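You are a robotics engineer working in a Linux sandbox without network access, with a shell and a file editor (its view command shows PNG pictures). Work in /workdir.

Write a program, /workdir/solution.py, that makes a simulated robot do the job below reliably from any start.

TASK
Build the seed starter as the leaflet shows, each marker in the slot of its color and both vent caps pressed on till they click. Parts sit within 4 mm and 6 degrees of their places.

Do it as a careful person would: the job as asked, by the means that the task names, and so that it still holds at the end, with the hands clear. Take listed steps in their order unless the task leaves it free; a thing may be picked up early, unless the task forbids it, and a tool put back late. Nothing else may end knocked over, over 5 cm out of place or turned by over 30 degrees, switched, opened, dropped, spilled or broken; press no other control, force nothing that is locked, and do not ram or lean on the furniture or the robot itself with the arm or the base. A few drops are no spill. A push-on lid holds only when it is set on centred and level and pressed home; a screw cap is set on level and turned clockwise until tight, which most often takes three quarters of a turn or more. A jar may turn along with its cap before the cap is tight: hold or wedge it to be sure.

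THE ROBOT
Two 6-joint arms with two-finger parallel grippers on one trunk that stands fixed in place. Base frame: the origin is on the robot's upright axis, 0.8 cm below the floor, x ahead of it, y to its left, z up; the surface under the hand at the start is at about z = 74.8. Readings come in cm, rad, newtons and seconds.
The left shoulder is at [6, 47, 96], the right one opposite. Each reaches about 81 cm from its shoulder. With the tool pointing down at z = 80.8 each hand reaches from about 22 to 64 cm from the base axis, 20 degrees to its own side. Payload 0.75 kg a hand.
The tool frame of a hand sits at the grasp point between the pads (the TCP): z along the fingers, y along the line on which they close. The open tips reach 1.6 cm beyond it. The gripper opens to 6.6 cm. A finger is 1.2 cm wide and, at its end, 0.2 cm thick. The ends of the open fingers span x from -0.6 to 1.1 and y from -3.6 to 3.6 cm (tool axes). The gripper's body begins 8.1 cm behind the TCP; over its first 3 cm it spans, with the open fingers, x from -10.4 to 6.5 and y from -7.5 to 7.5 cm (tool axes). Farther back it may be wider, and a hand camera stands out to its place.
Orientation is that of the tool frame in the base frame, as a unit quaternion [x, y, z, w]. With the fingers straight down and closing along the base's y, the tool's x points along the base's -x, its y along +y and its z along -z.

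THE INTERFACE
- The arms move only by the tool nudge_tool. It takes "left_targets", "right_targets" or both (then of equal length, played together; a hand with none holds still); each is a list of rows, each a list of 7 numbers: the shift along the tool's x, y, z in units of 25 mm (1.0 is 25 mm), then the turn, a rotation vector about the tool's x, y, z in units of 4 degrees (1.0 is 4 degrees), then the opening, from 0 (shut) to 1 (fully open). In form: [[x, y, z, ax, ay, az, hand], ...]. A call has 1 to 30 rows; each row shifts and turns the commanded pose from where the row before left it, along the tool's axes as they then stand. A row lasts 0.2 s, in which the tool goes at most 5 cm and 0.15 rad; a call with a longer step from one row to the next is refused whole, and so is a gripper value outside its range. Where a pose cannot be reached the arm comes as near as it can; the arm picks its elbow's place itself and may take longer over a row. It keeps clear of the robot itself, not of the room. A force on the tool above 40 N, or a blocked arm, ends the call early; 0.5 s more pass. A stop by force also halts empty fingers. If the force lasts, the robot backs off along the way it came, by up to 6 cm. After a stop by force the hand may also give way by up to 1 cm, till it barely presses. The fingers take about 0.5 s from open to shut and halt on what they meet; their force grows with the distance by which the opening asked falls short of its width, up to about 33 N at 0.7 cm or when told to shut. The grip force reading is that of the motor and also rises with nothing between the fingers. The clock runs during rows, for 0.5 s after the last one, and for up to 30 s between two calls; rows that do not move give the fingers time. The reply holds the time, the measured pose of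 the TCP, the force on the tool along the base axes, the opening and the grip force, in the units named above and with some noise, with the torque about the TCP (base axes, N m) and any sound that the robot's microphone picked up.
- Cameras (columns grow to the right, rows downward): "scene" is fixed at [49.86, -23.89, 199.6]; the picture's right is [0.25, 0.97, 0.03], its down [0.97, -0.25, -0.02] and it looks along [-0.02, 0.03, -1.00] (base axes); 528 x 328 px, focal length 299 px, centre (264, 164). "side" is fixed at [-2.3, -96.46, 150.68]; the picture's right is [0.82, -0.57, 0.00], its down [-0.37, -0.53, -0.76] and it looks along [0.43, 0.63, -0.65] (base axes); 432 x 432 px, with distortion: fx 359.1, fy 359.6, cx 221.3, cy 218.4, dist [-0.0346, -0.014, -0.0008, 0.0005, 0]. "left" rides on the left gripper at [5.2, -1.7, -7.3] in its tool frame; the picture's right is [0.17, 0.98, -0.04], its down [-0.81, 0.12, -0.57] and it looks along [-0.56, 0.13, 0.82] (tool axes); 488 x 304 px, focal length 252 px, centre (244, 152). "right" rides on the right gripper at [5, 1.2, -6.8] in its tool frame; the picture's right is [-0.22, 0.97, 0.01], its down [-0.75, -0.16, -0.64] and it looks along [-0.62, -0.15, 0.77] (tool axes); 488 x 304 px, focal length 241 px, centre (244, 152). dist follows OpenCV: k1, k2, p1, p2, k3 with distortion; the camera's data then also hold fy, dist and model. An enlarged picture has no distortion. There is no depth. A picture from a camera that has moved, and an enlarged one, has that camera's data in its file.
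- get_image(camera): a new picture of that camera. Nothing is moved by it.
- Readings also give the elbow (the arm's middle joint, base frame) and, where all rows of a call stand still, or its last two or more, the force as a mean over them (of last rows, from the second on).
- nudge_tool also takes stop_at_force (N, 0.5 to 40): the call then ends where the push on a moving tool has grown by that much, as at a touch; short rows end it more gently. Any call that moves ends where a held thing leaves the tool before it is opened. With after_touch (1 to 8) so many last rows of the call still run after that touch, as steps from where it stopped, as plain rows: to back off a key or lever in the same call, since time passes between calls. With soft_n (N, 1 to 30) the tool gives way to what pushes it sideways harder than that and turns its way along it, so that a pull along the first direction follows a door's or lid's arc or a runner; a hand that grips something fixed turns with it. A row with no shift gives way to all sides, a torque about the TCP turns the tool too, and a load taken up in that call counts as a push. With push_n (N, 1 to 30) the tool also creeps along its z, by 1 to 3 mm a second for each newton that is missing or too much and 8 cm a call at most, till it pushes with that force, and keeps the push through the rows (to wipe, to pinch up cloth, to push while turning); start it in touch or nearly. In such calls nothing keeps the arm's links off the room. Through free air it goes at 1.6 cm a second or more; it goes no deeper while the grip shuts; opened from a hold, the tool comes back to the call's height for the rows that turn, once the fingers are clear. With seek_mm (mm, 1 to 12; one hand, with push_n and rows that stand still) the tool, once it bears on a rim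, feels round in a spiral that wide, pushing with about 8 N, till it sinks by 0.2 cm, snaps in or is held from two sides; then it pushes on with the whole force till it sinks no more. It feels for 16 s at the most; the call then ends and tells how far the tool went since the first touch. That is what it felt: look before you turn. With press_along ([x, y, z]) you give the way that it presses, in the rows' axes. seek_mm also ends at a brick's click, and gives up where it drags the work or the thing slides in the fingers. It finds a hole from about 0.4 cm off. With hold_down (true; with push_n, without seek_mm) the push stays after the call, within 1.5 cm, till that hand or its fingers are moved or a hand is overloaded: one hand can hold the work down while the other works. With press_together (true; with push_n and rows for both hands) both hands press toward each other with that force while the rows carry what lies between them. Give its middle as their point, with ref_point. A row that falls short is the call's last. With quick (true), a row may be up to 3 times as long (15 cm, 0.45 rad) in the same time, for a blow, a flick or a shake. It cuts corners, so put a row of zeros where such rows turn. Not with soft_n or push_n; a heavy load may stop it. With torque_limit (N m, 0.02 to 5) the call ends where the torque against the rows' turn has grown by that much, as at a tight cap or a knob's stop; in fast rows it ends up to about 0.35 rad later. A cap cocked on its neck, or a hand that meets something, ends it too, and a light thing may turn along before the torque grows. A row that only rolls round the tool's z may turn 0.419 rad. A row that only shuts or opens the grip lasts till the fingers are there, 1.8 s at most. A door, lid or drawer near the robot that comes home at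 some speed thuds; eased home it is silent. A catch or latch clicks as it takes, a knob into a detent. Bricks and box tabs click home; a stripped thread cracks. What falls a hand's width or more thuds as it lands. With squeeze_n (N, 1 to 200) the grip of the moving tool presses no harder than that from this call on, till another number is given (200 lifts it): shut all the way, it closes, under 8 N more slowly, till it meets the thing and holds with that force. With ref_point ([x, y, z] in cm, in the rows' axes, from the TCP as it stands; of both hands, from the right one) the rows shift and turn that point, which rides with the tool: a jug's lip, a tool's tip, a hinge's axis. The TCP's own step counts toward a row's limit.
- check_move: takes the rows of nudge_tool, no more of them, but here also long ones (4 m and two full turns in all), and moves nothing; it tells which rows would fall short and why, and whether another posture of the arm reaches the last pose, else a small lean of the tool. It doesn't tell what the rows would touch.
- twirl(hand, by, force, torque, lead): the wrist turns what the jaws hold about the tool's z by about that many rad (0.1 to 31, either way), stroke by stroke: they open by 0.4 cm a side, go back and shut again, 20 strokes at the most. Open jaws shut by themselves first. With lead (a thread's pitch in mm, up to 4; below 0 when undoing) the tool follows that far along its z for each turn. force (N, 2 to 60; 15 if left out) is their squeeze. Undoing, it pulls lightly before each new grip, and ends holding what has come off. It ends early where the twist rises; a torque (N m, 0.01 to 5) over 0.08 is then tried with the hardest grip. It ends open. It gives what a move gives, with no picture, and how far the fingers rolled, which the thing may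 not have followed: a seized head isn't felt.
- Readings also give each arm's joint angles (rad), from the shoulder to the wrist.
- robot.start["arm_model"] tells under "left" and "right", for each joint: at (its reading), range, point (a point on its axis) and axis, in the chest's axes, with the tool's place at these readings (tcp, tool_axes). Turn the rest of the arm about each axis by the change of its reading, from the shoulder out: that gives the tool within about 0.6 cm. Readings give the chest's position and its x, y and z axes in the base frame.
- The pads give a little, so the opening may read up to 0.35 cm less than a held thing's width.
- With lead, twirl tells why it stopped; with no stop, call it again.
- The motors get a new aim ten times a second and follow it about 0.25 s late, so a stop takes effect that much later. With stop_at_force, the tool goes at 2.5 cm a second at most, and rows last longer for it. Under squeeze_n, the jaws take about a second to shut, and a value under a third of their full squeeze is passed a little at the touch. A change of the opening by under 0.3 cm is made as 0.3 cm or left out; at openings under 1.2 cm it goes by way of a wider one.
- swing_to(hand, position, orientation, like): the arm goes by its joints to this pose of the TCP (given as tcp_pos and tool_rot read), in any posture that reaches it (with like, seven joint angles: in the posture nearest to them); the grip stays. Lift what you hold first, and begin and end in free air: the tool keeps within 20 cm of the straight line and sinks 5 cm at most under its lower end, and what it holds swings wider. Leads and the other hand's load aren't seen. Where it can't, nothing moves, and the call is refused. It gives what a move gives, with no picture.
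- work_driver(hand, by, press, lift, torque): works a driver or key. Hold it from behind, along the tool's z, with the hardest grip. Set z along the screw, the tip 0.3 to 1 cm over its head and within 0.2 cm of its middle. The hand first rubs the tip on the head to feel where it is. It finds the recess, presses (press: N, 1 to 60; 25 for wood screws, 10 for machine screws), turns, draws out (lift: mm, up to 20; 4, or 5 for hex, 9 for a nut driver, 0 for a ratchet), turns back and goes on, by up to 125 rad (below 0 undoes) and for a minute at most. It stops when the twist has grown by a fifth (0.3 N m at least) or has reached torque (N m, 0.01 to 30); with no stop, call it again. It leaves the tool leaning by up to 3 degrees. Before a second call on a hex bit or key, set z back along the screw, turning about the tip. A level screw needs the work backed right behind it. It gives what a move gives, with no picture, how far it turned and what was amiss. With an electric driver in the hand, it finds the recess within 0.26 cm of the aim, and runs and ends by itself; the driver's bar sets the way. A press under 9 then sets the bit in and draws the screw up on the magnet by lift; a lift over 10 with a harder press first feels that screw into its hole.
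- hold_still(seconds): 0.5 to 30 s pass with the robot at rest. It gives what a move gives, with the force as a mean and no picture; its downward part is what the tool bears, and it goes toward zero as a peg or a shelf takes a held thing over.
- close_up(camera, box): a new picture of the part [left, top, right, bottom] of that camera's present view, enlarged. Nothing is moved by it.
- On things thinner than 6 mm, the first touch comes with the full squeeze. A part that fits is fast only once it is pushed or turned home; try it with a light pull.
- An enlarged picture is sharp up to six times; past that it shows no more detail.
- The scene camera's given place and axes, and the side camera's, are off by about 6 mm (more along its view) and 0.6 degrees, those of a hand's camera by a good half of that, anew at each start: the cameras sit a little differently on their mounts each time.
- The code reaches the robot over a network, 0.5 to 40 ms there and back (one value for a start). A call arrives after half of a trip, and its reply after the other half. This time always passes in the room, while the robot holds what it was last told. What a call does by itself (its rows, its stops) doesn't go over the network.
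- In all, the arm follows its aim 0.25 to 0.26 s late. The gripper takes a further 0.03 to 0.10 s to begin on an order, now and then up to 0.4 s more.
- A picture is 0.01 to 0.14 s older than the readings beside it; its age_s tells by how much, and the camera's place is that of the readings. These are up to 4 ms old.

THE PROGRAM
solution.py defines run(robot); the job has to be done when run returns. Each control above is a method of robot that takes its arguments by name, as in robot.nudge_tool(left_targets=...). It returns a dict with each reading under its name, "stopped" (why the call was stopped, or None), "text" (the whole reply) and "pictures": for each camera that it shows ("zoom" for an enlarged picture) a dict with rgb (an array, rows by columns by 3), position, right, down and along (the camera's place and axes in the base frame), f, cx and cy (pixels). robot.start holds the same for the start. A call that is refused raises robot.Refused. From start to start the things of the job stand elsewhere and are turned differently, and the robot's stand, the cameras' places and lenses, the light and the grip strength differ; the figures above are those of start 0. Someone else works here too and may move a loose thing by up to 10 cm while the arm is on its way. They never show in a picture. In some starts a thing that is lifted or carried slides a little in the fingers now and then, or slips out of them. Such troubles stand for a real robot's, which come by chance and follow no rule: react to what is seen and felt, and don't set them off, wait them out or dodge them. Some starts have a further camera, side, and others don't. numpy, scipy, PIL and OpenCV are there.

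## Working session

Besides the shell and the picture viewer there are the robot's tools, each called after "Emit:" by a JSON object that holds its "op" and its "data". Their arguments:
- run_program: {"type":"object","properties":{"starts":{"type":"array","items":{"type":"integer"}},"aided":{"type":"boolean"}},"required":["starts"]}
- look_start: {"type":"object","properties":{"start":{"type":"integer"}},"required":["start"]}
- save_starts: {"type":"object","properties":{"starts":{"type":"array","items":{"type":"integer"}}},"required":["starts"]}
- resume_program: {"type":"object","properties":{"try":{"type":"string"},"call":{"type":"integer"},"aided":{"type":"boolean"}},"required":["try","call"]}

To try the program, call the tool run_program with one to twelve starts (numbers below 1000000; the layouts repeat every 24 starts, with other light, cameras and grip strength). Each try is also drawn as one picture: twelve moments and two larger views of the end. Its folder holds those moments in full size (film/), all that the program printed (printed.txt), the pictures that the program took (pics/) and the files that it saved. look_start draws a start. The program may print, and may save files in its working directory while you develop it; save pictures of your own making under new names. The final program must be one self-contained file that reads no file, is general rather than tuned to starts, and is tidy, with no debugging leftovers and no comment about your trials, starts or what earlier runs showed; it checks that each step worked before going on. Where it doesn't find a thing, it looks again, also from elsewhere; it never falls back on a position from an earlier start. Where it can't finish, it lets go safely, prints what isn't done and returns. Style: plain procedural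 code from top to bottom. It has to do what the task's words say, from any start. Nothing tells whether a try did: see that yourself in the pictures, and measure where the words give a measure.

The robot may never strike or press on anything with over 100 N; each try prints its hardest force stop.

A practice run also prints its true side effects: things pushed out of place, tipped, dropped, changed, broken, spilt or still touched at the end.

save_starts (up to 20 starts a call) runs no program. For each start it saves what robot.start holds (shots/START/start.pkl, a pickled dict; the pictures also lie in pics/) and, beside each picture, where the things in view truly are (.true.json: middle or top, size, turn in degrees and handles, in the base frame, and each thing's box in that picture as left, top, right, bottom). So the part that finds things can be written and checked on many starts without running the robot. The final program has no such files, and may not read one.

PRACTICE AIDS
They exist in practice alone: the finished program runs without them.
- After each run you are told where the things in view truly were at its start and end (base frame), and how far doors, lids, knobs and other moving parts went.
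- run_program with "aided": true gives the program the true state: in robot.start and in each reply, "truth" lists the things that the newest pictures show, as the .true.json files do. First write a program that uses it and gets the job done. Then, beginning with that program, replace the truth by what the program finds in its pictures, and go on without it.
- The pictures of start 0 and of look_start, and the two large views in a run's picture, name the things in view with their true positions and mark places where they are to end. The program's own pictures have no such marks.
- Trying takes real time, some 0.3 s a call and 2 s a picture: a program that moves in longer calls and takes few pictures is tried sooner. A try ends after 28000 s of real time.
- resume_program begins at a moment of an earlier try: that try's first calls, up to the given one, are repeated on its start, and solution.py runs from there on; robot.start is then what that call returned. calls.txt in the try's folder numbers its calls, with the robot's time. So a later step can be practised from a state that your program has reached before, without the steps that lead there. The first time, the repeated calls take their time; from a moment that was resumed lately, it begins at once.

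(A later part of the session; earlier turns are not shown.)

```bash
cd /workdir && cat src/g_look.py src/f_travel.py
```

```text
# ---------------------------------------------------------------- looking

AMOUNTS = {"leg": 4, "pot": 6, "cap": 2}
LARGE = ("reservoir", "deck", "dome")


def close_up(world, camera, picture, pixel, zoom):
    span = np.array(picture["rgb"].shape[1::-1]) / zoom
    corner = np.clip(pixel - span / 2, 0, span * (zoom - 1))
    reply = world["robot"].close_up(camera=camera, box=[*corner.tolist(), *(corner + span).tolist()])
    return dict(make_picture(reply["pictures"]["zoom"]), place=picture["place"])


def overview(world):
    """A sharp picture of the whole table from above, with both arms out of the way."""
    for arm in world["arms"]:
        park(world, arm)
    scene = world["scene"]
    zoom = DOTS * (scene["place"][2, 3] - world["table"]) / scene["f"]
    stride = 0.98 * np.array(scene["rgb"].shape[1::-1]) / zoom
    ground = np.insert(CORNER + np.mgrid[2:EXTENT[0] - 6:2, 2:EXTENT[1] - 2:2].reshape(2, -1).T, 2, world["table"], axis=1)
    pixels = project(scene, ground)
    pixels = pixels[within(scene, pixels, 0)]
    cells = np.unique((pixels - pixels.min(0)) // stride, axis=0)
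    view = top_view([close_up(world, "scene", scene, pixels.min(0) + (cell + 0.5) * stride, zoom) for cell in cells], world["table"])
    world["wood"] = view["wood"]
    return view


def built_on(world, host):
    """Everything that is built into a part, directly or not."""
    return [thing for child in world["things"] if child.get("host") is host for thing in [child] + built_on(world, child)]


def showing(world, thing):
    """The shape of what shows of a part that is in its seat."""
    sunk = SEATS[thing["kind"]][3] if thing["kind"] in ("leg", "pot", "marker") else 0
    return above(shape_of(world, thing), sunk * world["scale"])


def pot_rims(world, host):
    """The tops of the pots that are in a part, which sit true enough to go by."""
    return [part for pot in all_of(world, "pot") if pot.get("host") is host for part in moved(shape_of(world, pot)[1:], pot["seat"])]


def with_pots(world, host):
    return shape_of(world, host) + pot_rims(world, host)


def hide_built(world, picture, host):
    for thing in built_on(world, host):
        if thing["kind"] != "pot":
            hide(picture, showing(world, thing), pose_of(thing))


def forget(world, thing):
    world["things"] = [other for other in world["things"] if other is not thing]


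def keep_above_table(world, thing):
    thing["pose"] = raised(thing["pose"], max(0, world["table"] - lumps_of(world, thing)[0][:, 2].min()))


def uncovered(world, view, things=None):
    mask = np.zeros(view["rgb"].shape[:2], np.uint8)
    for thing in world["things"] if things is None else things:
        mask |= covered(view, [np.vstack(LUMPS[thing["kind"]]) * world["scale"]], pose_of(thing))
    return cv2.dilate(mask, np.ones((5, 5))) == 0


def recheck(world, view, thing, radius=0.8):
    """Look from above for a thing near where it is believed to be."""
    T = pose_of(thing)
    upright = thing["kind"] not in LARGE and tilt_of(T) < 0.5
    view = dict(view, screens=list(view["screens"]))
    if radius < 2:
        hide_built(world, view, thing)
    found = locate_best(view, with_pots(world, thing), T, (radius, radius, 0.002, 0.002, 0.002, 0.002 if upright else radius / 8), (0, radius),
                        turns=(0.0,) if upright else np.arange(-2 * round(radius), 2 * round(radius) + 1) * 0.03, pivot=pose(T[:3, 3]))
    if found["share"] > 0.45:
        put(thing, found["pose"])
    return found["share"] > 0.45


def find_stack(world, view):
    """Look for what has been built so far by its topmost large part. Tells whether it is seen."""
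    stack = [thing for thing in all_of(world, *LARGE) if thing.get("host") or built_on(world, thing)]
    top = max(stack, key=lambda thing: LARGE.index(thing["kind"]), default=None)
    return not top or recheck(world, view, top) or bool(view["screens"]) or recheck(world, view, top, 3) or recheck(world, view, top, 12)


def review(world, view):
    """Bring the places of the known things up to date and forget those that do not show. Gives those that may only be hidden."""
    for thing in loose(world, *LARGE):
        found = thing.get("fallen") and find_fallen(world, view, thing)
        if found:
            thing["pose"] = found["pose"]
            keep_above_table(world, thing)
            hide(view, shape_of(world, thing), thing["pose"])
        elif thing.get("fallen") or not (built_on(world, thing) or recheck(world, view, thing)):
            forget(world, thing)
    world["stack seen"] = find_stack(world, view)
    view["screens"] = []
    gone = [thing for thing in loose(world, *AMOUNTS) if thing.get("fallen") or not recheck(world, view, thing)]
    for thing in gone:
        forget(world, thing)
    shown = np.uint8(uncovered(world, view))
    return [dict(thing, score=0.7) for thing in gone
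            if not thing.get("fallen") and cv2.mean(shown, covered(view, lumps_of(world, thing), np.eye(4)))[0] < 0.75]


def find_strays(world, view, free, kinds, image, radius):
    """Look for small things where they may have fallen: on top of others and in the open seats."""
    finds, free = [], free & uncovered(world, view, all_of(world, "pot", "cap"))
    for perch in all_of(world, *LARGE) if "pot" not in kinds else ():
        if not any(thing["kind"] in LARGE for thing in built_on(world, perch)):
            lump = lumps_of(world, perch)[0]
            finds += find_small(world, view, (covered(view, [lump], np.eye(4)) > 0) & (free | (perch["kind"] == "dome")), image, kinds, radius, lump[:, 2].max())
    if "pot" in kinds:
        finds = find_by_paint(world, view, free, {"kind": "pot"})
    for kind in kinds:
        for host, number in itertools.product(all_of(world, SEATS[kind][0]), open_seats(world, kind)):
            T = pose_of(host) @ seat_poses(world, kind)[number]
            if locate([view], showing(world, {"kind": kind})[kind == "pot":], T, (0.15, 0.15, 0.05, 0.002, 0.002, 0.002))["share"] > 0.65:
                finds.append({"kind": kind, "pose": T, "score": 0.8 if kind == "pot" else 0.7, "fallen": True})
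    return finds


def middle_of(world, thing):
    return pose_of(thing) @ pose(LUMPS[thing["kind"]][0][:, 2].max() * 0.6 * world["scale"] * UP)


def survey_small(world, view, free, hidden, kinds, image, radius):
    """Look for missing things of these kinds. They may be hidden where they were; a place where a hand has looked in vain counts for less."""
    finds = [thing for thing in hidden if thing["kind"] in kinds]
    lacking = [kind for kind in kinds if len(loose(world, kind)) < len(open_seats(world, kind))]
    astray = [kind for kind in lacking if kind in world["dropped"] or (kind == "pot" and world["paints"])]
    finds += find_small(world, view, free & uncovered(world, view), image, lacking, radius) if lacking else []
    finds += find_strays(world, view, free, astray, image, radius) if astray else []
    for found in sorted(finds, key=lambda found: -found["score"] * 0.6 ** sum(size((found["pose"] - T)[:3, 3]) < 1.5 for T in world["vacant"])):
        known = [project(view, middle_of(world, thing)[:3, 3]) for thing in all_of(world, found["kind"]) + [found]]
        if len(known) <= AMOUNTS[found["kind"]] and all(size(pixel - known[-1]) > 1.2 * radius * DOTS for pixel in known[:-1]):
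            world["things"].append(found)


def markers_of(world, colour):
    return [marker for marker in all_of(world, "marker") if marker["colour"] == colour]


def survey_markers(world, view, free):
    """Note what looks like a lying marker. If one of those that should still be in the rack is missing, find the rack anew."""
    for colour in COLOURS if world["paints"] else ():
        finds = find_by_paint(world, view, free & uncovered(world, view, loose(world, "pot")), {"kind": "marker", "colour": colour})
        if finds:
            for marker in filter(is_lying, markers_of(world, colour)):
                forget(world, marker)
            world["things"].append(max(finds, key=lambda found: found["score"]))
    colours, racks = world["racked"], all_of(world, "rack")
    if not all(markers_of(world, colour) for colour in colours):
        others = [thing for thing in world["things"] if thing["kind"] != "rack" and thing.get("colour") not in colours]
        yaws = [yaw_of(racks[0]["pose"])] if racks and len(colours) < 3 else np.arange(0, np.pi, 0.025)
        found = find_rack(world, view, free & uncovered(world, view, others), colours, yaws)
        if found:
            world["things"] = others + [{"kind": "rack", "pose": found[0]}] + [
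                {"kind": "marker", "colour": colour, "pose": found[0] @ sized(world, flat((holder - 2.5) * RACK_PITCH, 0, RACK_FLOOR))}
                for colour, holder in found[1].items()]


def find_missing(world, view, hidden=()):
    """Look for all things whose places are not known. Gives the corners of the leaflet, among whose drawings nothing is sought."""
    for kind in LARGE:
        if not all_of(world, kind):
            found = find_dome(world, view, uncovered(world, view)) if kind == "dome" else find_frame(world, view, {"kind": kind})
            if found:
                world["things"].append({"kind": kind, "pose": found["pose"]})
    free = view["table"].copy()
    leaflet = find_leaflet(world, view, free & uncovered(world, view))
    if leaflet is not None:
        free &= covered(view, [leaflet], np.eye(4)) == 0
    free &= (cv2.blur(np.float32(view["plain"]), (121, 121)) > 0.2) | ~uncovered(world, view, all_of(world, *LARGE))
    survey_small(world, view, free, hidden, ["pot"], view["clay"], 2.5)
    survey_markers(world, view, free)
    survey_small(world, view, free, hidden, ["leg", "cap"], view["pale"], 1.2)
    return leaflet


def survey(world, view):
    """Look everything over from above."""
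    map_room(world, find_missing(world, view, review(world, view)))


def look_around(world, kind):
    """Look from elsewhere, with the hands' cameras over one part of the table after another, until a loose part of this kind shows clearly."""
    for arm, heading, reach in itertools.product(world["arms"], (0.9, 0.2), (34, 47, 60)):
        doubtful = loose(world, kind)
        if any(thing.get("score", 1) > 0.5 for thing in doubtful):
            return
        T = flat(*arm["shoulder"][:2], world["table"] + 26, -heading * np.sign(arm["shoulder"][1])) @ hand_pose((reach, 0, 0), 0)
        arm["opening"] = FULL_OPENING
        if headroom(height_maps(world)[2], T, hand_points(world, arm)) > 3 and travel(world, arm, T):
            view = top_view(look(world, arm), world["table"], least_score=0.5)
            view["hue"] += world["wood"] - view["wood"]
            for thing in doubtful:
                forget(world, thing)
            find_missing(world, view, doubtful)


def look_down(world, arm, point):
    """An enlarged picture by the scene camera around a point at which this arm works."""
    scene = world["scene"]
    picture = close_up(world, "scene", scene, project(scene, point), len(scene["rgb"]) * size(point - scene["place"][:3, 3]) / scene["f"] / 36)
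    elbow = pose(arm["shoulder"]) @ swivel(arm["q"][0]) @ swivel(arm["q"][1], 1) @ pose(arm["links"][0] * UP)
    hide(picture, [piece(block(3.5, 3.5, [-arm["links"][0], 4]), None)], elbow)
    hide(picture, [piece(block(3.5, 3.5, [-4, arm["links"][1] + 4]), None)], elbow @ swivel(arm["q"][2], 1))
    hide(picture, [piece(HAND_BODY, None)] + finger_shape(arm["width"], 7.5), tool_at(arm))
    return picture


def mount_camera(arm):
    """Learn how the camera sits on the hand from where the fingers show in its picture."""
    data = arm["robot"].start["pictures"][arm["side"]]
    picture = make_picture(dict(data, rgb=np.maximum(data["rgb"], 0.55 * np.percentile(data["rgb"], 80))))
    arm["bracket"] = picture["place"] = inv(forward(arm, arm["q"])) @ picture["read"]
    finds = [fit([picture], finger_shape(arm["width"]), pose(shift), (0.4, 0.4, 0.4, 0.006, 0.006, 0.006), (12, 6, 3, 2), np.eye(4))
             for shift in itertools.product((-0.5, 0, 0.5), repeat=3)]
    arm["mount"] = inv(max(finds, key=lambda found: found["count"] * found["share"])["pose"]) @ arm["bracket"]
    arm["view"] = dict(picture, place=arm["mount"])


def look(world, arm, detail=None):
    """A picture by a hand's camera and, around a point of interest, an enlarged one."""
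    pictures = [make_picture(world["robot"].get_image(camera=arm["side"])["pictures"][arm["side"]])]
    arm["q"] = inverse(arm, pictures[0]["read"] @ inv(arm["bracket"]))
    pictures[0]["place"] = tool_at(arm) @ arm["mount"]
    if detail is not None:
        pictures.append(close_up(world, arm["side"], pictures[0], project(pictures[0], detail), 2.5))
    for picture in pictures:
        hide(picture, finger_shape(jaw_width(arm), 7.5), tool_at(arm))
    return pictures


# ---------------------------------------------------------------- getting about


def hand_points(world, arm):
    """The outer points of a hand and of what it holds, in the tool's frame."""
    points = [HAND_BODY, finger_points(jaw_width(arm)), finger_points(max(jaw_width(arm), arm["opening"]))]
    if arm["load"]:
        points += [carry(arm["hold"], lump * world["scale"] * [share, share, 1])
                   for lump in LUMPS[arm["load"]["kind"]] for share in (1, 0.75, 0.5, 0.25)]
    return np.vstack(points)


def cross_over(world, arm, goal):
    """Rise, swing across above everything and come down at the goal, keeping a load low and over the table."""
    heights, points = height_maps(world)[2], hand_points(world, arm)
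    arc = tool_at(arm, np.linspace(arm["q"], angles_for(arm, goal, LOWEST[2]), 50))
    inward = (arm["shoulder"] - arc[:, :3, 3]) * [1, 1, 0] * np.sin(np.linspace(0, np.pi, len(arc)))[:, None]
    ways = []
    for tuck in (0, 0.07, 0.15, 0.25, 0.35, -0.1, -0.25, -0.5):
        way = arc.copy()
        way[:, :3, 3] += tuck * inward
        spare = np.minimum(headroom(heights, way, points), trunk_room(way))
        floor = min((way[:, 2, 3] - spare).max() + 2, world["table"] + 36)
        way[:, 2, 3] = np.maximum(way[:, 2, 3], floor)
        exposed = 1 - map_value(world["top"], way[:, :3, 3]).mean() if arm["load"] else 0
        ways.append((floor + 15 * abs(tuck) + 30 * exposed + 40 * np.isinf(strain(arm, way)).mean(), way))
    way = min(ways, key=lambda option: option[0])[1]
    stride = 3 if arm["load"] else 4.2
    return follow(arm, paced(arm, line(arc[0], way[0]), stride) + paced(arm, way, stride) + paced(arm, line(way[-1], goal), 2.5))


def step_over(world, arm, goal):
    """Go straight to a goal that is about above or below the tool, else across."""
    tool = tool_at(arm)
    near = size((goal - tool)[:2, 3]) + 8 * size(turn_of(inv(tool) @ goal)) < 2.2
    return glide(arm, goal, stride=1.2) if near else cross_over(world, arm, goal)


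def park(world, arm):
    """Fold an arm between the shoulders, where it hides nothing from the scene camera."""
    sign = np.sign(arm["shoulder"][1])
    for _ in range(2):
        if not arm["parked"]:
            arm["parked"] = cross_over(world, arm, hand_pose(arm["shoulder"] * [1, 1, 0] + [0, -25 * sign, 102], -sign * np.pi / 2))


def travel(world, arm, goal):
    for other in world["arms"]:
        if other is not arm:
            park(world, other)
    return cross_over(world, arm, goal)
```

```bash
cd /workdir && cat src/e_plan.py
```

```text
# ---------------------------------------------------------------- planning grips and paths

# For each kind of part, in the leaflet's order: what takes it, where, at what height, and how deep it goes in.
SEATS = {
    "leg": ("reservoir", SOCKETS, 0.3, 1.5), "deck": ("reservoir", [(0, 0)], 4.35, 1.2),
    "pot": ("deck", HOLES, -3.87, 4.37), "marker": ("deck", SLOTS, 0.5, 1.18),
    "dome": ("deck", [(0, 0)], 0.5, 0.6), "cap": ("dome", RINGS, 7.25, 0.8),
}
APPROACH = {kind: (MARKER_HEIGHT if kind == "dome" else seat[3]) + 2 for kind, seat in SEATS.items()}
# A pot is held so far down that it has to be let go a little above its seat.
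DROP = {"pot": 1.0}
PINCH = np.array([0.3, 0.0, 0.9])
HOVER = pose(-4.5 * UP)
KNUCKLES = np.array([(0, 2.3, -9), (0, -2.3, -9)])
RELAY_COST = 2.0
MAP_CORNER, MAP_CELLS, CELL = np.array([-30.0, -100.0]), (650, 950), 0.2
HAND_BODY = np.array([(x, y, -7.9) for x in (-1.9, 0, 1.9) for y in np.linspace(-7.5, 7.5, 9)]
                     + [(x, y, z) for x, z in ((-11, -13), (-10.5, -9.6), (-8.5, -9.6), (-6.5, -9.6), (-4, -9.6)) for y in (-2.3, 0, 2.3)]
                     + [(x, y, z) for x in (4, 6.2) for y in (-2.5, 0, 2.5) for z in (-6.8, -9)]
                     + [(x, y, z) for x in (-2.6, 0, 2.6) for y in (-5, -2.5, 0, 2.5, 5) for z in (-5.5,)]
                     + [(x, y, z) for x in (-3, 3) for y in (-3, 3) for z in (-14, -20)])


# Where the pads pinch a part to lift it or to slide it, the turn of the hand, the width between the pads, a drawback.
CROSSWISE, BY_THE_TIPS = np.pi / 2, 1.5
HOLDS = {
    "leg": [((0, 0, 3.25), 0, 1.4, 0), ((0, 0, 3.65), 0, 1.4, BY_THE_TIPS), ((0, 0, 4.6), 0, 0.84, 5)],
    "pot": [((0, 0, 4.6), 0, 4.9, 0), ((0, 0, 5.4), 0, 5.0, 0.7), ((0, 0, 5.75), 0, 5.0, BY_THE_TIPS)],
    "cap": [((0, 0, 1.0), 0, 3.1, 0), ((0, 0, 0.95), 0, 3.1, BY_THE_TIPS)],
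    "marker": [((0, 0, 4.6), 0, 0.3, 0)],
    "deck": [((0, 0, 1.55), 0, 0.8, 0), ((0, 0, 1.55), CROSSWISE, 5.0, 0.6)],
    "dome": [((0, 0, 8.3), 0, 1.5, 0), ((0, 0, 8.3), CROSSWISE, 4.3, 0.5)],
}
# A marker that lies flat is taken by the edges of its head, with the very ends of the fingers.
BY_THE_EDGES = ((0, 0, 4.6), CROSSWISE, 3.0, 0)
TOW_HOLDS = {
    "reservoir": [((x, 9.1, 1.9), 0, 0.6, abs(x) / 25) for x in (-9, -4.5, 0, 4.5, 9)]
    + [((12.6, y, 1.9), CROSSWISE, 0.6, abs(y) / 25) for y in (-6.5, 0, 6.5)],
    "deck": HOLDS["deck"] + [((x, y, 1.55), yaw, width, 0.3) for x, y in SLOTS[:3] for yaw, width in ((0, 1.0), (CROSSWISE, 1.9))],
    "dome": HOLDS["dome"] + [((*RINGS[0], 8.2), yaw, 2.2, 0.6) for yaw in np.arange(0, 6.2, 0.52)],
}


def pose_of(thing):
    return pose_of(thing["host"]) @ thing["seat"] if thing.get("host") else thing["pose"]


def put(thing, T):
    """Note where a thing is; whatever it is built into goes with it."""
    if thing.get("host"):
        put(thing["host"], T @ inv(thing["seat"]))
    else:
        thing["pose"] = T


def all_of(world, *kinds):
    return [thing for thing in world["things"] if thing["kind"] in kinds]


def loose(world, *kinds):
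    return [thing for thing in all_of(world, *kinds) if not thing.get("host")]


def host_for(world, kind):
    return all_of(world, SEATS[kind][0])[0]


def seat_poses(world, kind):
    _, places, height, _ = SEATS[kind]
    return [sized(world, flat(x, y, height)) for x, y in places]


def open_seats(world, kind):
    filled = [thing["number"] for thing in all_of(world, kind) if thing.get("host")]
    return [number for number in range(len(SEATS[kind][1])) if number not in filled and not (kind == "cap" and world["capped"])]


def is_lying(thing):
    return tilt_of(pose_of(thing)) > 0.8


def suits(thing, number):
    return thing["kind"] != "marker" or thing["colour"] == COLOURS[number]


def symmetries(kind):
    return swivel(np.arange(24) * np.pi / 12 if kind in ("leg", "pot", "cap") else np.array([0, np.pi]))


def grips_for(world, thing, sliding=False):
    """Ways to hold a part. Each lists tool poses in the part's frame that are alike by the part's symmetry."""
    kind, lying = thing["kind"], is_lying(thing)
    leans = np.arange(-5, 11 if sliding else 7) if kind in LARGE else np.arange(-7, 14) if lying else np.r_[-6:7, 7:9.1:0.5]
    leans = np.r_[-21:-8, leans, 14:22] if tilt_of(thing["pose"]) > 1.75 else leans
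    best_view = {"leg": 0.3, "marker": 0.2, "cap": 0.2}.get(kind, 0.1)
    holds = [BY_THE_EDGES] if lying and kind == "marker" else (TOW_HOLDS if sliding else HOLDS)[kind]
    holds = holds[1:2] if kind == "dome" and world["capped"] else holds
    grips = []
    for (point, yaw, width, drawback), lean in itertools.product(holds, leans / 8):
        grip = hand_pose(np.multiply(point, world["scale"]), yaw, lean) @ pose(-PINCH - 0.4 * (drawback >= BY_THE_TIPS) * UP)
        if holds == [BY_THE_EDGES]:
            grip[1, 3] += np.sign(lean) * (0.03 - (np.sign(lean) * carry(grip, finger_points(0))[:, 1]).max())
        blind = kind in ("leg", "marker") and lean < 0
        slant = (2.5 if sliding or lying or kind in AMOUNTS else 6) * (lean - best_view) ** 2
        grips.append({"poses": symmetries(kind) @ grip, "width": width * world["scale"], "cost": drawback + blind + min(slant, 5)})
    return grips


def map_cells(points):
    return ((points[..., :2] - MAP_CORNER) / CELL).round().astype(np.int32).clip(0, np.array(MAP_CELLS, np.int32) - 1)


def map_value(grid, points):
    cells = map_cells(points)
    return grid[cells[..., 0], cells[..., 1]]


def paint(grid, corners, value):
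    return cv2.fillConvexPoly(grid, cv2.convexHull(map_cells(corners)[:, ::-1].copy()), float(value))


def widened(grid, reach):
    return cv2.dilate(grid, cv2.getStructuringElement(cv2.MORPH_ELLIPSE, (2 * round(reach / CELL) + 1,) * 2))


def lumps_of(world, thing):
    return [carry(pose_of(thing), lump * world["scale"]) for lump in LUMPS[thing["kind"]]]


def footprint(world):
    return np.vstack([lump for thing in world["things"] for lump in lumps_of(world, thing)])


def map_room(world, leaflet):
    """Heights of what is fixed. The hands stay near the robot and the part of the table on which things have stood."""
    corners = np.vstack([world["corners"], footprint(world)])
    trunk = block(20, 59, [83.5], x=-5)
    room = paint(np.full(MAP_CELLS, world["table"], np.float32), trunk, 83.5)
    if leaflet is not None:
        a, b, c, _ = cv2.boxPoints(cv2.minAreaRect(np.float32(leaflet[:, :2])))
        back = max([unit(b - a), unit(a - b), unit(c - b), unit(b - c)], key=lambda way: way[0])
        depth = (np.moveaxis(np.indices(MAP_CELLS), 0, -1) * CELL + MAP_CORNER) @ back - (leaflet[:, :2] @ back).min()
        sheet = paint(np.zeros(MAP_CELLS, np.uint8), np.vstack([leaflet[:, :2], leaflet[:, :2] + 25 * back]), 1)
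        room += np.float32(sheet * np.clip(1.2 * depth, 0, 25))
    open_air = paint(np.ones(MAP_CELLS, np.uint8), np.vstack([corners, trunk]), 0)
    room[cv2.distanceTransform(open_air, cv2.DIST_L2, 3) * CELL > 10] = 130
    world["room"] = room


def height_maps(world, without=None):
    """Heights of everything, widened a little for the fingers, and more and more for the hand."""
    heights = np.zeros(MAP_CELLS, np.float32)
    lumps = [lump for thing in world["things"] if thing is not without for lump in lumps_of(world, thing)]
    for lump in sorted(lumps, key=lambda lump: lump[:, 2].max()):
        paint(heights, lump, lump[:, 2].max())
    return [widened(np.maximum(heights, world["room"]), reach) for reach in (0.2, 0.7, 1.4)]


def headroom(heights, poses, points):
    points = carry_all(poses, points)
    return (points[..., 2] - map_value(heights, points)).min(-1)


def finger_points(opening):
    shares = np.array([0, 0.12, 0.25, 0.4, 0.6, 0.8, 1])[:, None, None]
    return np.vstack([((1 - shares) * part["corners"][:4] + shares * part["corners"][4:]).reshape(-1, 3) for part in finger_shape(opening)])


def trunk_room(poses):
    """How far the hand is above the margin that the robot keeps around its trunk."""
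    knuckles = carry_all(poses, KNUCKLES)
    return np.where(knuckles[..., 0] < 22.6, knuckles[..., 2] - 92, np.inf).min(-1)


def shortfall(arm, poses):
    """How far an arm stays from tool poses that it cannot take."""
    return apart(poses, tool_at(arm, np.clip(angles_for(arm, poses, LOWEST[2]), LOWEST, HIGHEST))) + np.clip(-trunk_room(poses), 0, None)


def strain(arm, poses):
    """How awkward tool poses are for an arm; endless where it cannot take them."""
    q = angles_for(arm, poses)
    room = np.minimum(q - LOWEST, HIGHEST - q)
    cost = 6 * (np.clip(0.35 - room, 0, None) ** 2).sum(-1) + 0.05 * q[..., 3] ** 2 + 0.02 * q[..., 5] ** 2 + 1.5 * burden(q)[..., 3] ** 2
    return np.where((room.min(-1) < 0) | (trunk_room(poses) < 0), np.inf, cost)


def failed_near(arm, poses, radius):
    """Whether something went wrong before at about these tool poses."""
    return np.any([apart(T, poses) < radius for T in arm["failures"][-6:]], axis=0)


def hand_cost(arm, maps, poses, opening, lift):
    """Cost of working at these tool poses with the jaws so far open, and of lifting from them."""
    cost = np.maximum.reduce([strain(arm, poses), strain(arm, poses @ HOVER), strain(arm, raised(poses, lift))])
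    cost += 8 * poses[..., 2, 1] ** 2
    able = np.isfinite(cost)
    if able.any():
        fingers, body = finger_points(min(opening, FULL_OPENING)), np.vstack([HAND_BODY, carry(HOVER, HAND_BODY)])
        clear = (headroom(maps[0], poses[able], fingers) > 0.05) & (headroom(maps[2], poses[able], body) > 0.5)
        tight = (headroom(maps[1], poses[able], fingers) < 0.05) * 0.5 + (headroom(maps[2], poses[able], fingers) < 0.05) * 0.15
        cost[able] += np.where(clear, tight, np.inf) + 0.6 * failed_near(arm, poses[able], 4)
    return cost


def cost_table(world, maps, grips, places, slack, lift):
    """Costs by place, arm, grip and pose of that grip."""
    return np.stack([np.stack([hand_cost(arm, maps, np.array(places)[:, None] @ grip["poses"], grip["width"] + slack, lift)
                               + grip["cost"] / 2 for grip in grips], 1) for arm in world["arms"]], 1)


def best_transfer(world, thing, grips, start, end, place):
    """The cheapest arm and grip for taking a thing to a place, given the cost tables of both ends."""
    total = start.min(-1) + end.min(-1)
    a, g = np.unravel_index(total.argmin(), total.shape)
    return {"cost": total[a, g], "thing": thing, "arm": world["arms"][a], "grip": grips[g]["poses"][start[a, g].argmin()],
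            "width": grips[g]["width"], "place": place}


def free_spots(world, thing, maps):
    """Poses in which a thing can rest on the table with room around it: standing, and lying if it lies now."""
    kind, spots = thing["kind"], []
    vacant = (maps[2] < world["table"] + 0.2) & (world["top"] > 0)
    for rest in RESTS[kind] if is_lying(thing) else [np.eye(4)]:
        half = abs(carry(rest, LUMPS[kind][0])).max(0) * world["scale"] + 0.8 * (kind not in LARGE)
        x, y, yaw = np.meshgrid(np.arange(20, 70, 2.5), np.arange(-70, 60, 2.5), np.arange(0, 6.2, 0.52) if np.ptp(half[:2]) > 0.5 else 0)
        feet = flat(x.ravel(), y.ravel(), world["table"], yaw.ravel())
        under = carry_all(feet, np.array([(u, v, 0) for u in np.linspace(-1, 1, 13) for v in np.linspace(-1, 1, 9)]) * half)
        spots += list(feet[map_value(vacant, under).all(-1)] @ sized(world, rest))
    return np.reshape(spots, (-1, 4, 4))


def plan_relay(world, thing, place, coming=()):
    """Plan to set a small thing on a free spot from which some arm can take it to the place, past the things to come."""
    maps, grips = height_maps(world, thing), grips_for(world, thing)
    later = height_maps(dict(world, things=[*world["things"], *coming]), thing)
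    spots = free_spots(world, thing, later)
    if not len(spots):
        return None
    way = size((spots - pose_of(thing))[:, :2, 3]) + size((spots - place)[:, :2, 3])
    nearest = np.argsort(way + 25 * tilt_of(spots))[:400]
    start = cost_table(world, maps, grips, [pose_of(thing)], 1.8, 3)[0]
    end = cost_table(world, maps, grips, [place], 0.8, APPROACH[thing["kind"]])[0].min(-1)
    between = cost_table(world, later, grips, spots[nearest], 1.8, 3)
    total = 0.6 * (start.min(-1) + between.min(-1)).min((1, 2)) + (end + between.min(-1)).min((1, 2)) + way[nearest] / 60
    plan = best_transfer(world, thing, grips, start, between[total.argmin()], spots[nearest[total.argmin()]])
    return dict(plan, cost=total.min()) if np.isfinite(total.min()) else None


def plan_slide(world, thing, cost_at):
    """Plan to slide a large part to where cost_at is low, and name the small things in the way. None if it had better stay."""
    half = np.vstack(LUMPS[thing["kind"]]).max(0)[:2] * world["scale"]
    x, y, yaw = np.meshgrid(np.r_[-16:5, -0.5, 0.5] * 1.5, np.r_[-12:13, -0.5, 0.5] * 1.5, np.r_[-7:8, -0.5, 0.5] * 0.2)
    moves = np.c_[x.ravel(), y.ravel(), yaw.ravel()]
    ways = np.r_[thing["pose"][:2, 3], yaw_of(thing["pose"])] + np.linspace(0, 1, 9)[:, None] * moves[:, None]
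    ways = flat(ways[..., 0], ways[..., 1], world["table"], ways[..., 2])
    jutting = sum(~map_value(world["top"], carry_all(ways[:, -1], block(*half - inset, [0]))).all(-1) for inset in (1.5, 2.5, 3.5, 4.2))
    able = ~moves.any(1) | (jutting < 4)
    ways, cost = ways[able], (size(moves * [1, 1, 15]) / 25 + moves.any(1) * 2 + jutting)[able]
    others, backward, blocks = [other for other in loose(world, *LUMPS) if other is not thing], inv(ways), []
    for other in others:
        beyond = abs(carry_all(backward, lumps_of(world, other)[0])[..., :2]) - half + 1
        gaps = size(beyond.clip(0)).min(-1) - 1
        blocks.append(gaps.min(1) < min(1.3 if other["kind"] in AMOUNTS else 0.8, gaps[0, 0] - 0.1))
        cost += np.where(blocks[-1], RELAY_COST if other["kind"] in AMOUNTS and can_take(world, other) else np.inf, 0)
    able = np.isfinite(cost)
    cost[able] += cost_at(ways[able, -1])
    grips = grips_for(world, thing, sliding=True)
    for index in np.argsort(cost)[:min(able.sum(), 100)]:
        if np.allclose(ways[index, 0], ways[index, -1]):
            break
        staying = [other for other, blocked in zip(others, blocks) if not blocked[index]]
        table = cost_table(world, height_maps(dict(world, things=staying)), grips, ways[index], 1.8, 1).max(0)
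        a, g, k = np.unravel_index(table.argmin(), table.shape)
        if table.min() < 2.5:
            return {"thing": thing, "arm": world["arms"][a], "grip": grips[g]["poses"][k], "width": grips[g]["width"],
                    "way": ways[index], "blocking": [other for other, blocked in zip(others, blocks) if blocked[index]]}
    return None


def can_take(world, thing, coming=()):
    maps = height_maps(dict(world, things=[*world["things"], *coming]), thing)
    return cost_table(world, maps, grips_for(world, thing), [pose_of(thing)], 1.8, 3).min() < (2.5 if coming else np.inf)


def seating_costs(world, kind, grips, places):
    """How awkward it would be to set a part at these places, by arm and grip, with nothing in the way."""
    costs = np.zeros(places.shape[:-2] + (2, len(grips)))
    for (a, arm), (g, grip) in itertools.product(enumerate(world["arms"]), enumerate(grips)):
        if kind in AMOUNTS:
            x, y, z = np.moveaxis(places[..., None, :3, 3], -1, 0)
            poses = flat(x, y, z, np.arctan2(y - arm["shoulder"][1], x - arm["shoulder"][0])) @ grip["poses"][0]
        else:
            poses = places[..., None, :, :] @ grip["poses"]
        costs[..., a, g] = np.maximum(strain(arm, poses), strain(arm, raised(poses, APPROACH[kind]))).min(-1) + grip["cost"] / 2
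    return costs


def building_cost(world, sites):
    """How hard the rest of the job would be with the reservoir at each of these sites."""
    total, frames = np.zeros(len(sites)), {"reservoir": sites}
    for kind, (host, *_) in SEATS.items():
        seats, things = frames[host][:, None] @ seat_poses(world, kind), [thing for thing in loose(world, kind) if not is_lying(thing)]
        frames[kind], costs = seats[:, 0], np.zeros((len(sites), len(things), seats.shape[1]))
        if not things:
            continue
        grips = grips_for(world, things[0])
        ends = seating_costs(world, kind, grips, flat(1, 0, 0) @ seats)
        for row, thing in enumerate(things):
            start = cost_table(world, height_maps(world, thing), grips, [thing["pose"]], 1.8, 3)[0].min(-1)
            nearest = np.argmin([size(arm["shoulder"] - thing["pose"][:3, 3]) for arm in world["arms"]])
            detour = 2 * (ends[:, :, nearest].min(2) + RELAY_COST) if kind in LARGE else 2 * ends.min((2, 3)) + RELAY_COST
            costs[:, row] = np.minimum((ends + start).min((2, 3)), np.inf if kind == "marker" else detour).clip(0, 40)
            costs[:, row, [not suits(thing, number) for number in range(seats.shape[1])]] = 99
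        total += [table[linear_sum_assignment(table)].sum() for table in costs]
    return total


def clear_for(world, slide, site):
    """Plan to move a small thing that is in the way of a slide, or that the finished build would put out of reach. Else the slide."""
    track = [dict(slide["thing"], pose=T) for T in slide["way"]] if slide else []
    for thing in loose(world, *AMOUNTS):
        build = {"kind": "dome" if thing["kind"] == "cap" else "deck", "pose": raised(site, 5.5 * world["scale"])}
        blocking = slide and any(thing is other for other in slide["blocking"])
        if blocking or not can_take(world, thing, [build]):
            relay = plan_relay(world, thing, raised(site, 8), track + [build])
            if relay:
                return relay
    return None if slide and slide["blocking"] else slide


def plan_site(world):
    """Plan the next move that brings the reservoir and the parts within good reach. None when they are."""
    reservoir = all_of(world, "reservoir")[0]
    slide = plan_slide(world, reservoir, lambda sites: building_cost(world, sites))
    return clear_for(world, slide, slide["way"][-1] if slide else reservoir["pose"])


def plan_transfers(world, thing):
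    """The best plan for taking a thing straight to each of the open seats of its kind."""
    kind, maps, grips = thing["kind"], height_maps(world, thing), grips_for(world, thing)
    numbers = open_seats(world, kind)
    places = [raised(pose_of(host_for(world, kind)) @ seat_poses(world, kind)[number], DROP.get(kind, 0)) for number in numbers]
    start = cost_table(world, maps, grips, [thing["pose"]], 1.8, 3)[0]
    ends = cost_table(world, maps, grips, places, 0.8, APPROACH[kind])
    return [dict(best_transfer(world, thing, grips, start, end, place), number=number) for number, end, place in zip(numbers, ends, places)]


def plan_detour(world, direct):
    """A first move that makes an awkward transfer easier, or None."""
    thing, place = direct["thing"], direct["place"]
    if thing["kind"] in LARGE and thing["pose"][2, 3] < world["table"] + 0.8:
        maps, grips = height_maps(world, thing), grips_for(world, thing)
        end = cost_table(world, maps, grips, [place], 0.8, APPROACH[thing["kind"]])[0].min(-1)
        slide = plan_slide(world, thing, lambda poses: (cost_table(world, maps, grips, poses, 1.8, 3).min(-1) + end).min((1, 2)).clip(0, 40))
        return slide and clear_for(world, slide, all_of(world, "reservoir")[0]["pose"])
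    relay = (thing["kind"] != "marker" or is_lying(thing)) and plan_relay(world, thing, place)
    return relay if relay and relay["cost"] + RELAY_COST < direct["cost"] else None


def plan_among(world, things):
    """Plan the next move toward building one of these parts in. The awkward ones go first, while there is most room."""
    plans = [plan_transfers(world, thing) for thing in things]
    costs = [[min(plan["cost"], 2 * RELAY_COST) if suits(plan["thing"], plan["number"]) else 99 for plan in row] for row in plans]
    matched = [plans[row][column] for row, column in zip(*linear_sum_assignment(costs)) if costs[row][column] < 99] if plans else []
    for plan in sorted(matched, key=lambda plan: (plan["cost"] < 1.5 * RELAY_COST and plan["arm"]["parked"], -plan["cost"])):
        detour = plan["cost"] > 1.5 * RELAY_COST and plan_detour(world, plan)
        if detour or np.isfinite(plan["cost"]):
            return detour or plan
    return None


def plan_next(world, kind):
    """Plan the next move for this kind of part. What has fallen or is left on the build comes first, unless it is hemmed in."""
    things = loose(world, kind)
    strays = [thing for thing in things if thing["pose"][2, 3] > world["table"] + 3.5 or thing.get("fallen")]
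    return plan_among(world, strays) or (len(strays) < len(things) and plan_among(world, things))
```

```bash
cd /workdir && cat src/z_log.py dev/tilts.py dev/show.py; ./tl2 060_118
```

```text
import pickle as _pickle, time as _time, traceback as _tb, sys as _sys
np.set_printoptions(precision=2, suppress=True, linewidth=200)
_G = {}
class _Logged:
    def __init__(s, robot):
        s.r = robot; s.start = dict(robot.start, **_G.get('start', {})); s.Refused = robot.Refused; s.log = []; s.notes = []; s.fits = []; s.lines = []; s.worlds = []
    def __getattr__(s, name):
        def f(**kw):
            t = _time.time()
            try: r = getattr(s.r, name)(**kw)
            except s.Refused as e:
                s.log.append(dict(name=name, kw=kw, refused=str(e))); _say('REFUSED', e); raise
            rec = {k: v for k, v in r.items() if k != 'pictures'}
            rec['pictures'] = {c: {a: b for a, b in p.items() if a != 'rgb'} for c, p in r.get('pictures', {}).items()}
            s.log.append(dict(name=name, kw=kw, r=rec, dt=_time.time() - t))
            for p in r.get('pictures', {}).values(): p['id'] = len(s.log)
            if name == 'nudge_tool':
                odd = [l for l in r['text'].split('\n') if not l.startswith(('clock', 'left_', 'right_', 'chest', 'left joints', 'right joints', 'stops so'))]
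                if odd: _say('  TEXT', ' | '.join(odd).replace('tool went since the first touch', '').replace('stopped in row ', 'stop ').replace(' and bears again, or is held from two sides', '')[:200])
            return r
        return f
def _say(*a):
    L = _G['L']; L.lines.append('%d %s' % (len(L.log), ' '.join(('%.2f' % x) if isinstance(x, (float, np.floating)) else ' '.join(str(x).split()).replace('[ ', '[').replace(' ]', ']') if isinstance(x, np.ndarray) else str(x) for x in a)))
def _wrap(name):
    def deco(g):
        if name in globals():
            f = globals()[name]
            globals()[name] = lambda *a, **k: g(f, *a, **k)
    return deco
@_wrap('make_picture')
def _(f, data): return dict(f(data), id=data.get('id'))
@_wrap('locate')
def _(f, pictures, shape, T, *a, **k):
    r = f(pictures, shape, T, *a, **k)
    if pictures[0].get('id'):
        who = _sys._getframe(2).f_code.co_name; L = _G['L']
        if _G.get('quiet'): return r
        L.fits.append(dict(who=who, at=len(L.log), pics=[dict(id=p['id'], place=p['place'], screens=list(p['screens'])) for p in pictures], shape=shape, T=T, a=a, k=k, r=r))
        d = twist(inv(T) @ r['pose'])
        if who not in ('inspect_load', '<genexpr>', 'gapes'): _say('    fit#%d' % (len(L.fits) - 1), who, r['share'], r['count'], d[:3], np.degrees(d[3:]).round(1))
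    return r
for _n in ('locate_best', 'locate_marker'):
    @_wrap(_n)
    def _(f, p, shape, T, *a, **k):
        _G['quiet'] = 1; r = f(p, shape, T, *a, **k); _G['quiet'] = 0; who = _sys._getframe(2).f_code.co_name.replace('<genexpr>', 'confirm'); L = _G['L']; d = twist(inv(T) @ r['pose'])
        L.fits.append(dict(who=who, at=len(L.log), pics=[dict(id=p['id'], place=p['place'], screens=list(p['screens']))], shape=shape, T=T, a=a, k=k, r=r))
        _say('    fit#%d' % (len(L.fits) - 1), who, r['share'], r['count'], d[:3], np.degrees(d[3:]).round(1)); return r
@_wrap('inspect_load')
def _(f, world, arm, *a, **kw):
    h = arm['hold']; n = len(_G['L'].fits); r = f(world, arm, *a, **kw); d = twist(inv(h) @ arm['hold']); F = _G['L'].fits
    k = min(range(n, len(F)), key=lambda k: abs(F[k]['r']['pose'] - tool_at(arm) @ arm['hold']).sum())
    _say('    fit#%d' % k, 'load' if k == n else 'SLID', F[k]['r']['share'], F[k]['r']['count'], d[:3], np.degrees(d[3:]).round(1)); return r
def _snap(world):
    w = {k: v for k, v in world.items() if k not in ('robot', 'scene', 'room', 'top', 'paints')}
    w['arms'] = [{k: v for k, v in a.items() if k not in ('robot', 'view')} for a in world['arms']]; w['eye'] = world['scene']['place']
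    _G['L'].worlds.append((len(_G['L'].log), _pickle.dumps(w)))
def _name(t): return t.get('colour', t['kind'])
@_wrap('survey')
def _(f, world, *a):
    old = {id(t): (t, pose_of(t)[:3, 3].copy()) for t in world['things']}
    f(world, *a); _snap(world)
    new = [_name(t) + '(%.0f,%.0f%s)' % (*pose_of(t)[:2, 3], ' lying' * int(tilt_of(pose_of(t)) > .5)) for t in world['things'] if not any(_name(o) == _name(t) and size(p - pose_of(t)[:3, 3]) < .7 for o, p in old.values())]
    _say('SURVEY', len(world['things']), *(new if old else []), *['%s z%.1f t%.2f' % (_name(t), t['pose'][2, 3] - world['table'], tilt_of(t['pose'])) for t in world['things'] if t.get('fallen')])
@_wrap('least_squares')
def _(f, *a, **k):
    r = f(*a, **k); _G['ls'] = r; return r
@_wrap('get_bearings')
def _(f, world):
    _G['world'] = world
    r = f(world); n = len(world['errors'])
    _say('CAL table', world['table'], 'scale %.4f' % world['scale'], 'prior', size(world['errors']), 'tool', world['errors'][13:16], world['errors'][32:35], 'res', size(_G['ls'].fun[n:].reshape(-1, 6)).round().astype(int))
    return r
@_wrap('pick')
def _(f, world, plan):
    t = plan['thing']; _snap(world)
    _say('PICK', _name(t), plan['arm']['side'], pose_of(t)[:2, 3].round(), 'lean', np.pi - tilt_of(plan['grip']), 'w', plan['width'], 'to', plan.get('number'))
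    r = f(world, plan); _say(' picked' if r else ' PICK FAILED', 'width', plan['arm']['width']); return r
@_wrap('look_around')
def _(f, world, kind):
    n = len(_G['L'].log); f(world, kind)
    if len(_G['L'].log) > n: _snap(world); _say('AROUND', kind, *['%s %s %.2f' % (_name(t), t['pose'][:3, 3].round(1), t.get('score', 0)) for t in loose(world, kind)])
_DROPS = {}
@_wrap('send')
def _(f, arm, aims, **k):
    t = arm['load']
    if t and _DROPS.get(t['kind']) and len(aims) > 11 and _sys._getframe(3).f_code.co_name == 'cross_over' and not t.get('was') and arm['width'] > .4:
        t['was'] = 1
        if _DROPS[t['kind']].pop(0):
            n = int(np.random.default_rng().integers(5, len(aims) - 4)); f(arm, aims[:n]); _say('DROP', t['kind'], (tool_at(arm) @ arm['hold'])[:3, 3].round())
            arm['opening'] = min(6.6, arm['gauge'] + 1); f(arm, aims[n:n + 3]); arm['opening'] = 0; f(arm, [arm['aim']] * 4); return False
    r = f(arm, aims, **k); _G['L'].log[-1].update(aim=aims[-1], q=arm['q']); return r
for _n in ('place', 'set_down', 'slide', 'press_home'):
    @_wrap(_n)
    def _(f, *a, _n=_n):
        r = f(*a); _say(' ' + _n, 'ok' if r else 'FAILED'); return r
_run = run
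def run(robot):
    L = _G['L'] = _Logged(robot); t0 = _time.time()
    try:
        _run(L)
        w = _G['world']; look_down(w, w['arms'][0], pose_of(all_of(w, 'reservoir')[0])[:3, 3] + 8 * UP)
    except Exception:
        _say(_tb.format_exc()[-900:]); print(_tb.format_exc()[-120:])
    finally:
        _say('END real %.0f cpu %.0f' % (_time.time() - t0, _time.process_time()))
        if 'world' in _G: _snap(_G['world'])
        st = dict(L.start); st['pictures'] = {c: dict(p) for c, p in st['pictures'].items()}
        _pickle.dump(dict(log=L.log, notes=L.notes, fits=L.fits, worlds=L.worlds, start=st), open('log.pkl', 'wb'))
        open('trace.txt', 'w').write('\n'.join(L.lines) + '\n')
"""tilts.py RUN [from] : true marker tilts (signed by side, deck frame) whenever they change, with the trace line"""
import sys;sys.path.insert(0,'/workdir/dev')
from show import *
run,L=load(sys.argv[1].replace('_','_start'));first=int(sys.argv[2]) if len(sys.argv)>2 else 0;end=int(sys.argv[3]) if len(sys.argv)>3 else 9999
notes={}
for l in open(run+'/trace.txt'):
    if any(k in l for k in ('PICK','pecks','felt','down','pressed','place','STRAIGHT','snap','deeper','lean ','  confirm')):notes.setdefault(int(l.split()[0]),[]).append(' '.join(l.split()[1:])[:70].replace('0.','.'))
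last=None;S={}
for i,c in enumerate(L['log'],1):
    t=c.get('r',{}).get('truth')
    if not t or i<first or i>end:continue
    S.update({x['name']:x['tilt'] for x in t if x['name'].endswith('marker')});s='<'+''.join(str(min(int(v),9)) for v in S.values())+'>'
    d=[(x['centre'][:2],x['tilt']) for x in t if x['name']=='pot deck']
    s=s.replace(' ','')+(' D%d'%d[0][1] if d and d[0][1] else '')
    if s!=last or i in notes:print(i,s if s!=last else '',' | '.join(notes.get(i,[])))
    last=s
"""show.py RUN fit... : draws the fits (prior green, result magenta, screens cyan); 'p12' is a plain picture"""
from dims import *
def load(run):
    run=glob.glob(f'/workdir/runs/{run}')[0];return run,pickle.load(open(run+'/log.pkl','rb'))
def picof(run,L,i,**k):
    while not L['log'][i-1].get('r',{}).get('pictures'):i+=1
    d=dict(list(L['log'][i-1]['r']['pictures'].values())[0])
    ids=[j+1 for j,c in enumerate(L['log']) if c.get('r',{}).get('pictures')]
    fs=sorted((f for f in glob.glob(run+'/pics/*.png') if not os.path.basename(f).startswith('000')),key=lambda f:int(os.path.basename(f).split('_')[0]))
    d['rgb']=np.array(Image.open(fs[ids.index(i)-len(ids)]).convert('RGB'));return dict(make_picture(d),**k)
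def picsof(run,L,f):return [picof(run,L,p['id'],place=p['place'],screens=p['screens']) for p in f['pics']]
def paintfit(p,shape,T0,T1,k=1):
    im=cv2.resize(p['rgb'].astype(np.uint8),None,fx=k,fy=k,interpolation=cv2.INTER_CUBIC)
    for s in p['screens']:cv2.polylines(im,[np.int32(((s[1]+.5)*k).clip(-3000,3000))],True,(0,255,255),1)
    for T,c,sp in((T0,(255,255,0),9),(T1,(255,0,255),3)):
        for q in trace(p,shape,T,sp/k)[1]:
            u,v=((q+.5)*k-.5).round().astype(int);im[v:v+1+(sp>5),u:u+1+(sp>5)]=c
    return im
def sheet(ims,cols=3,out='/workdir/pics/a.png'):
    h,w=np.max([i.shape[:2] for i in ims],0);cols=min(cols,len(ims));S=np.zeros((h*-(-len(ims)//cols),w*cols,3),np.uint8)
    for n,i in enumerate(ims):S[n//cols*h:,n%cols*w:][:i.shape[0],:i.shape[1]]=i
    Image.fromarray(S).save(out)
def worldof(L,n=-1):
    w=pickle.loads(L['worlds'][n][1]);w['scene']=dict(make_picture(L['start']['pictures']['scene']),place=w['eye']);w['reserved']=np.zeros(MAP_CELLS,np.uint8);return w
if __name__=='__main__':
    ims=[]
    for a in sys.argv[1:]:
        if '_' in a:run,L=load(a.replace('_','_start'));continue
        if a[0]=='p':new=[picof(run,L,int(a[1:]))['rgb'].astype(np.uint8)]
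        else:
            f=L['fits'][int(a.rstrip('zw'))];ps=picsof(run,L,f);ps=ps[-1:] if a[-1]=='z' else ps[:1] if a[-1]=='w' else ps
            new=[paintfit(p,f['shape'],f['T'],f['r']['pose']) for p in ps]
        for im in new:ims.append(cv2.putText(im,a,(3,14),0,.5,(255,0,0),1))
    sheet(ims)
1 <66666>;2 
PICK dome r;9 wig 0 0 [.03 .05 .04 .01 . .01];10 <67666> D1;11 wig 1 1 [.24 .21 .25 -.08 .14 -.04];12 <76777> D1;13 wig -1 -1 [-.23 -.25 .48 .09 -.17 -.];14 <66666>;15 wig 1 -1 [.24 -.22 .09 .03 .02 .06];16 <67666>;17 wig -1 1 [-.23 .22 .26 -.05 -.1 -.07];18 wig 0 0 [-.25 .23 .26 -.04 -.08 -.06];19 <66666>;27 set_down ok | 
visits 12 pushes 9 <002110>
PICK dome r;198 bite [.01 .01 -.48];206 stage [. .18 1.57 .06 -.12 .05] 4.28;208 weak [.03 .19 1.49 .05 -.12 .04] 4.33 3.30;214 step 4 [.03 -.06 1.29 -.01 -.1 .04] -.00;216 step 0 [.1 . 1.17 . -.11 .03] .01;221 step 3 [.01 -.08 .8 -. -.1 -.02] .01;223 step 0 [-.02 -.09 .76 -.01 -.09 -.02] -.01;226 <002160>;227 step 2 [.01 .16 .51 .06 -.12 -.04] -.00;229 step 0 [.05 .2 .52 .07 -.14 -.03] -.00;231 step 0 [.05 .19 .28 .06 -.12 -.03] -.02;232 dropped;236 confirm .89 [.01 .17 .09] .00 | place ok | 
PICK dome r;243 <002260>;252 set_down ok | 
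visits 12 pushes 1 <002200>
PICK dome r;337 bite [.09 .09 -.54];345 stage [-.09 .05 1.24 -.01 -.01 .02] 4.28;347 weak [-.04 .08 1.23 -.01 -.03 .03] 4.33 2.80;350 step 1 [.01 .05 1.12 . -.03 .02] .01;352 step 0 [-.05 -.04 .75 -.01 -.01 .03] -.01;354 step 0 [-.06 -.03 .62 -.02 -. .01] .00;356 step 0 [-. -. .47 -.01 -.01 .02] .00;358 step 0 [.01 . .16 .03 -.04 .] .04;360 step 0 [.07 .05 .11 .06 -.05 .] .01;361 <002600> dropped;365 confirm .84 [.07 -.05 .09] .00 | place ok;
```

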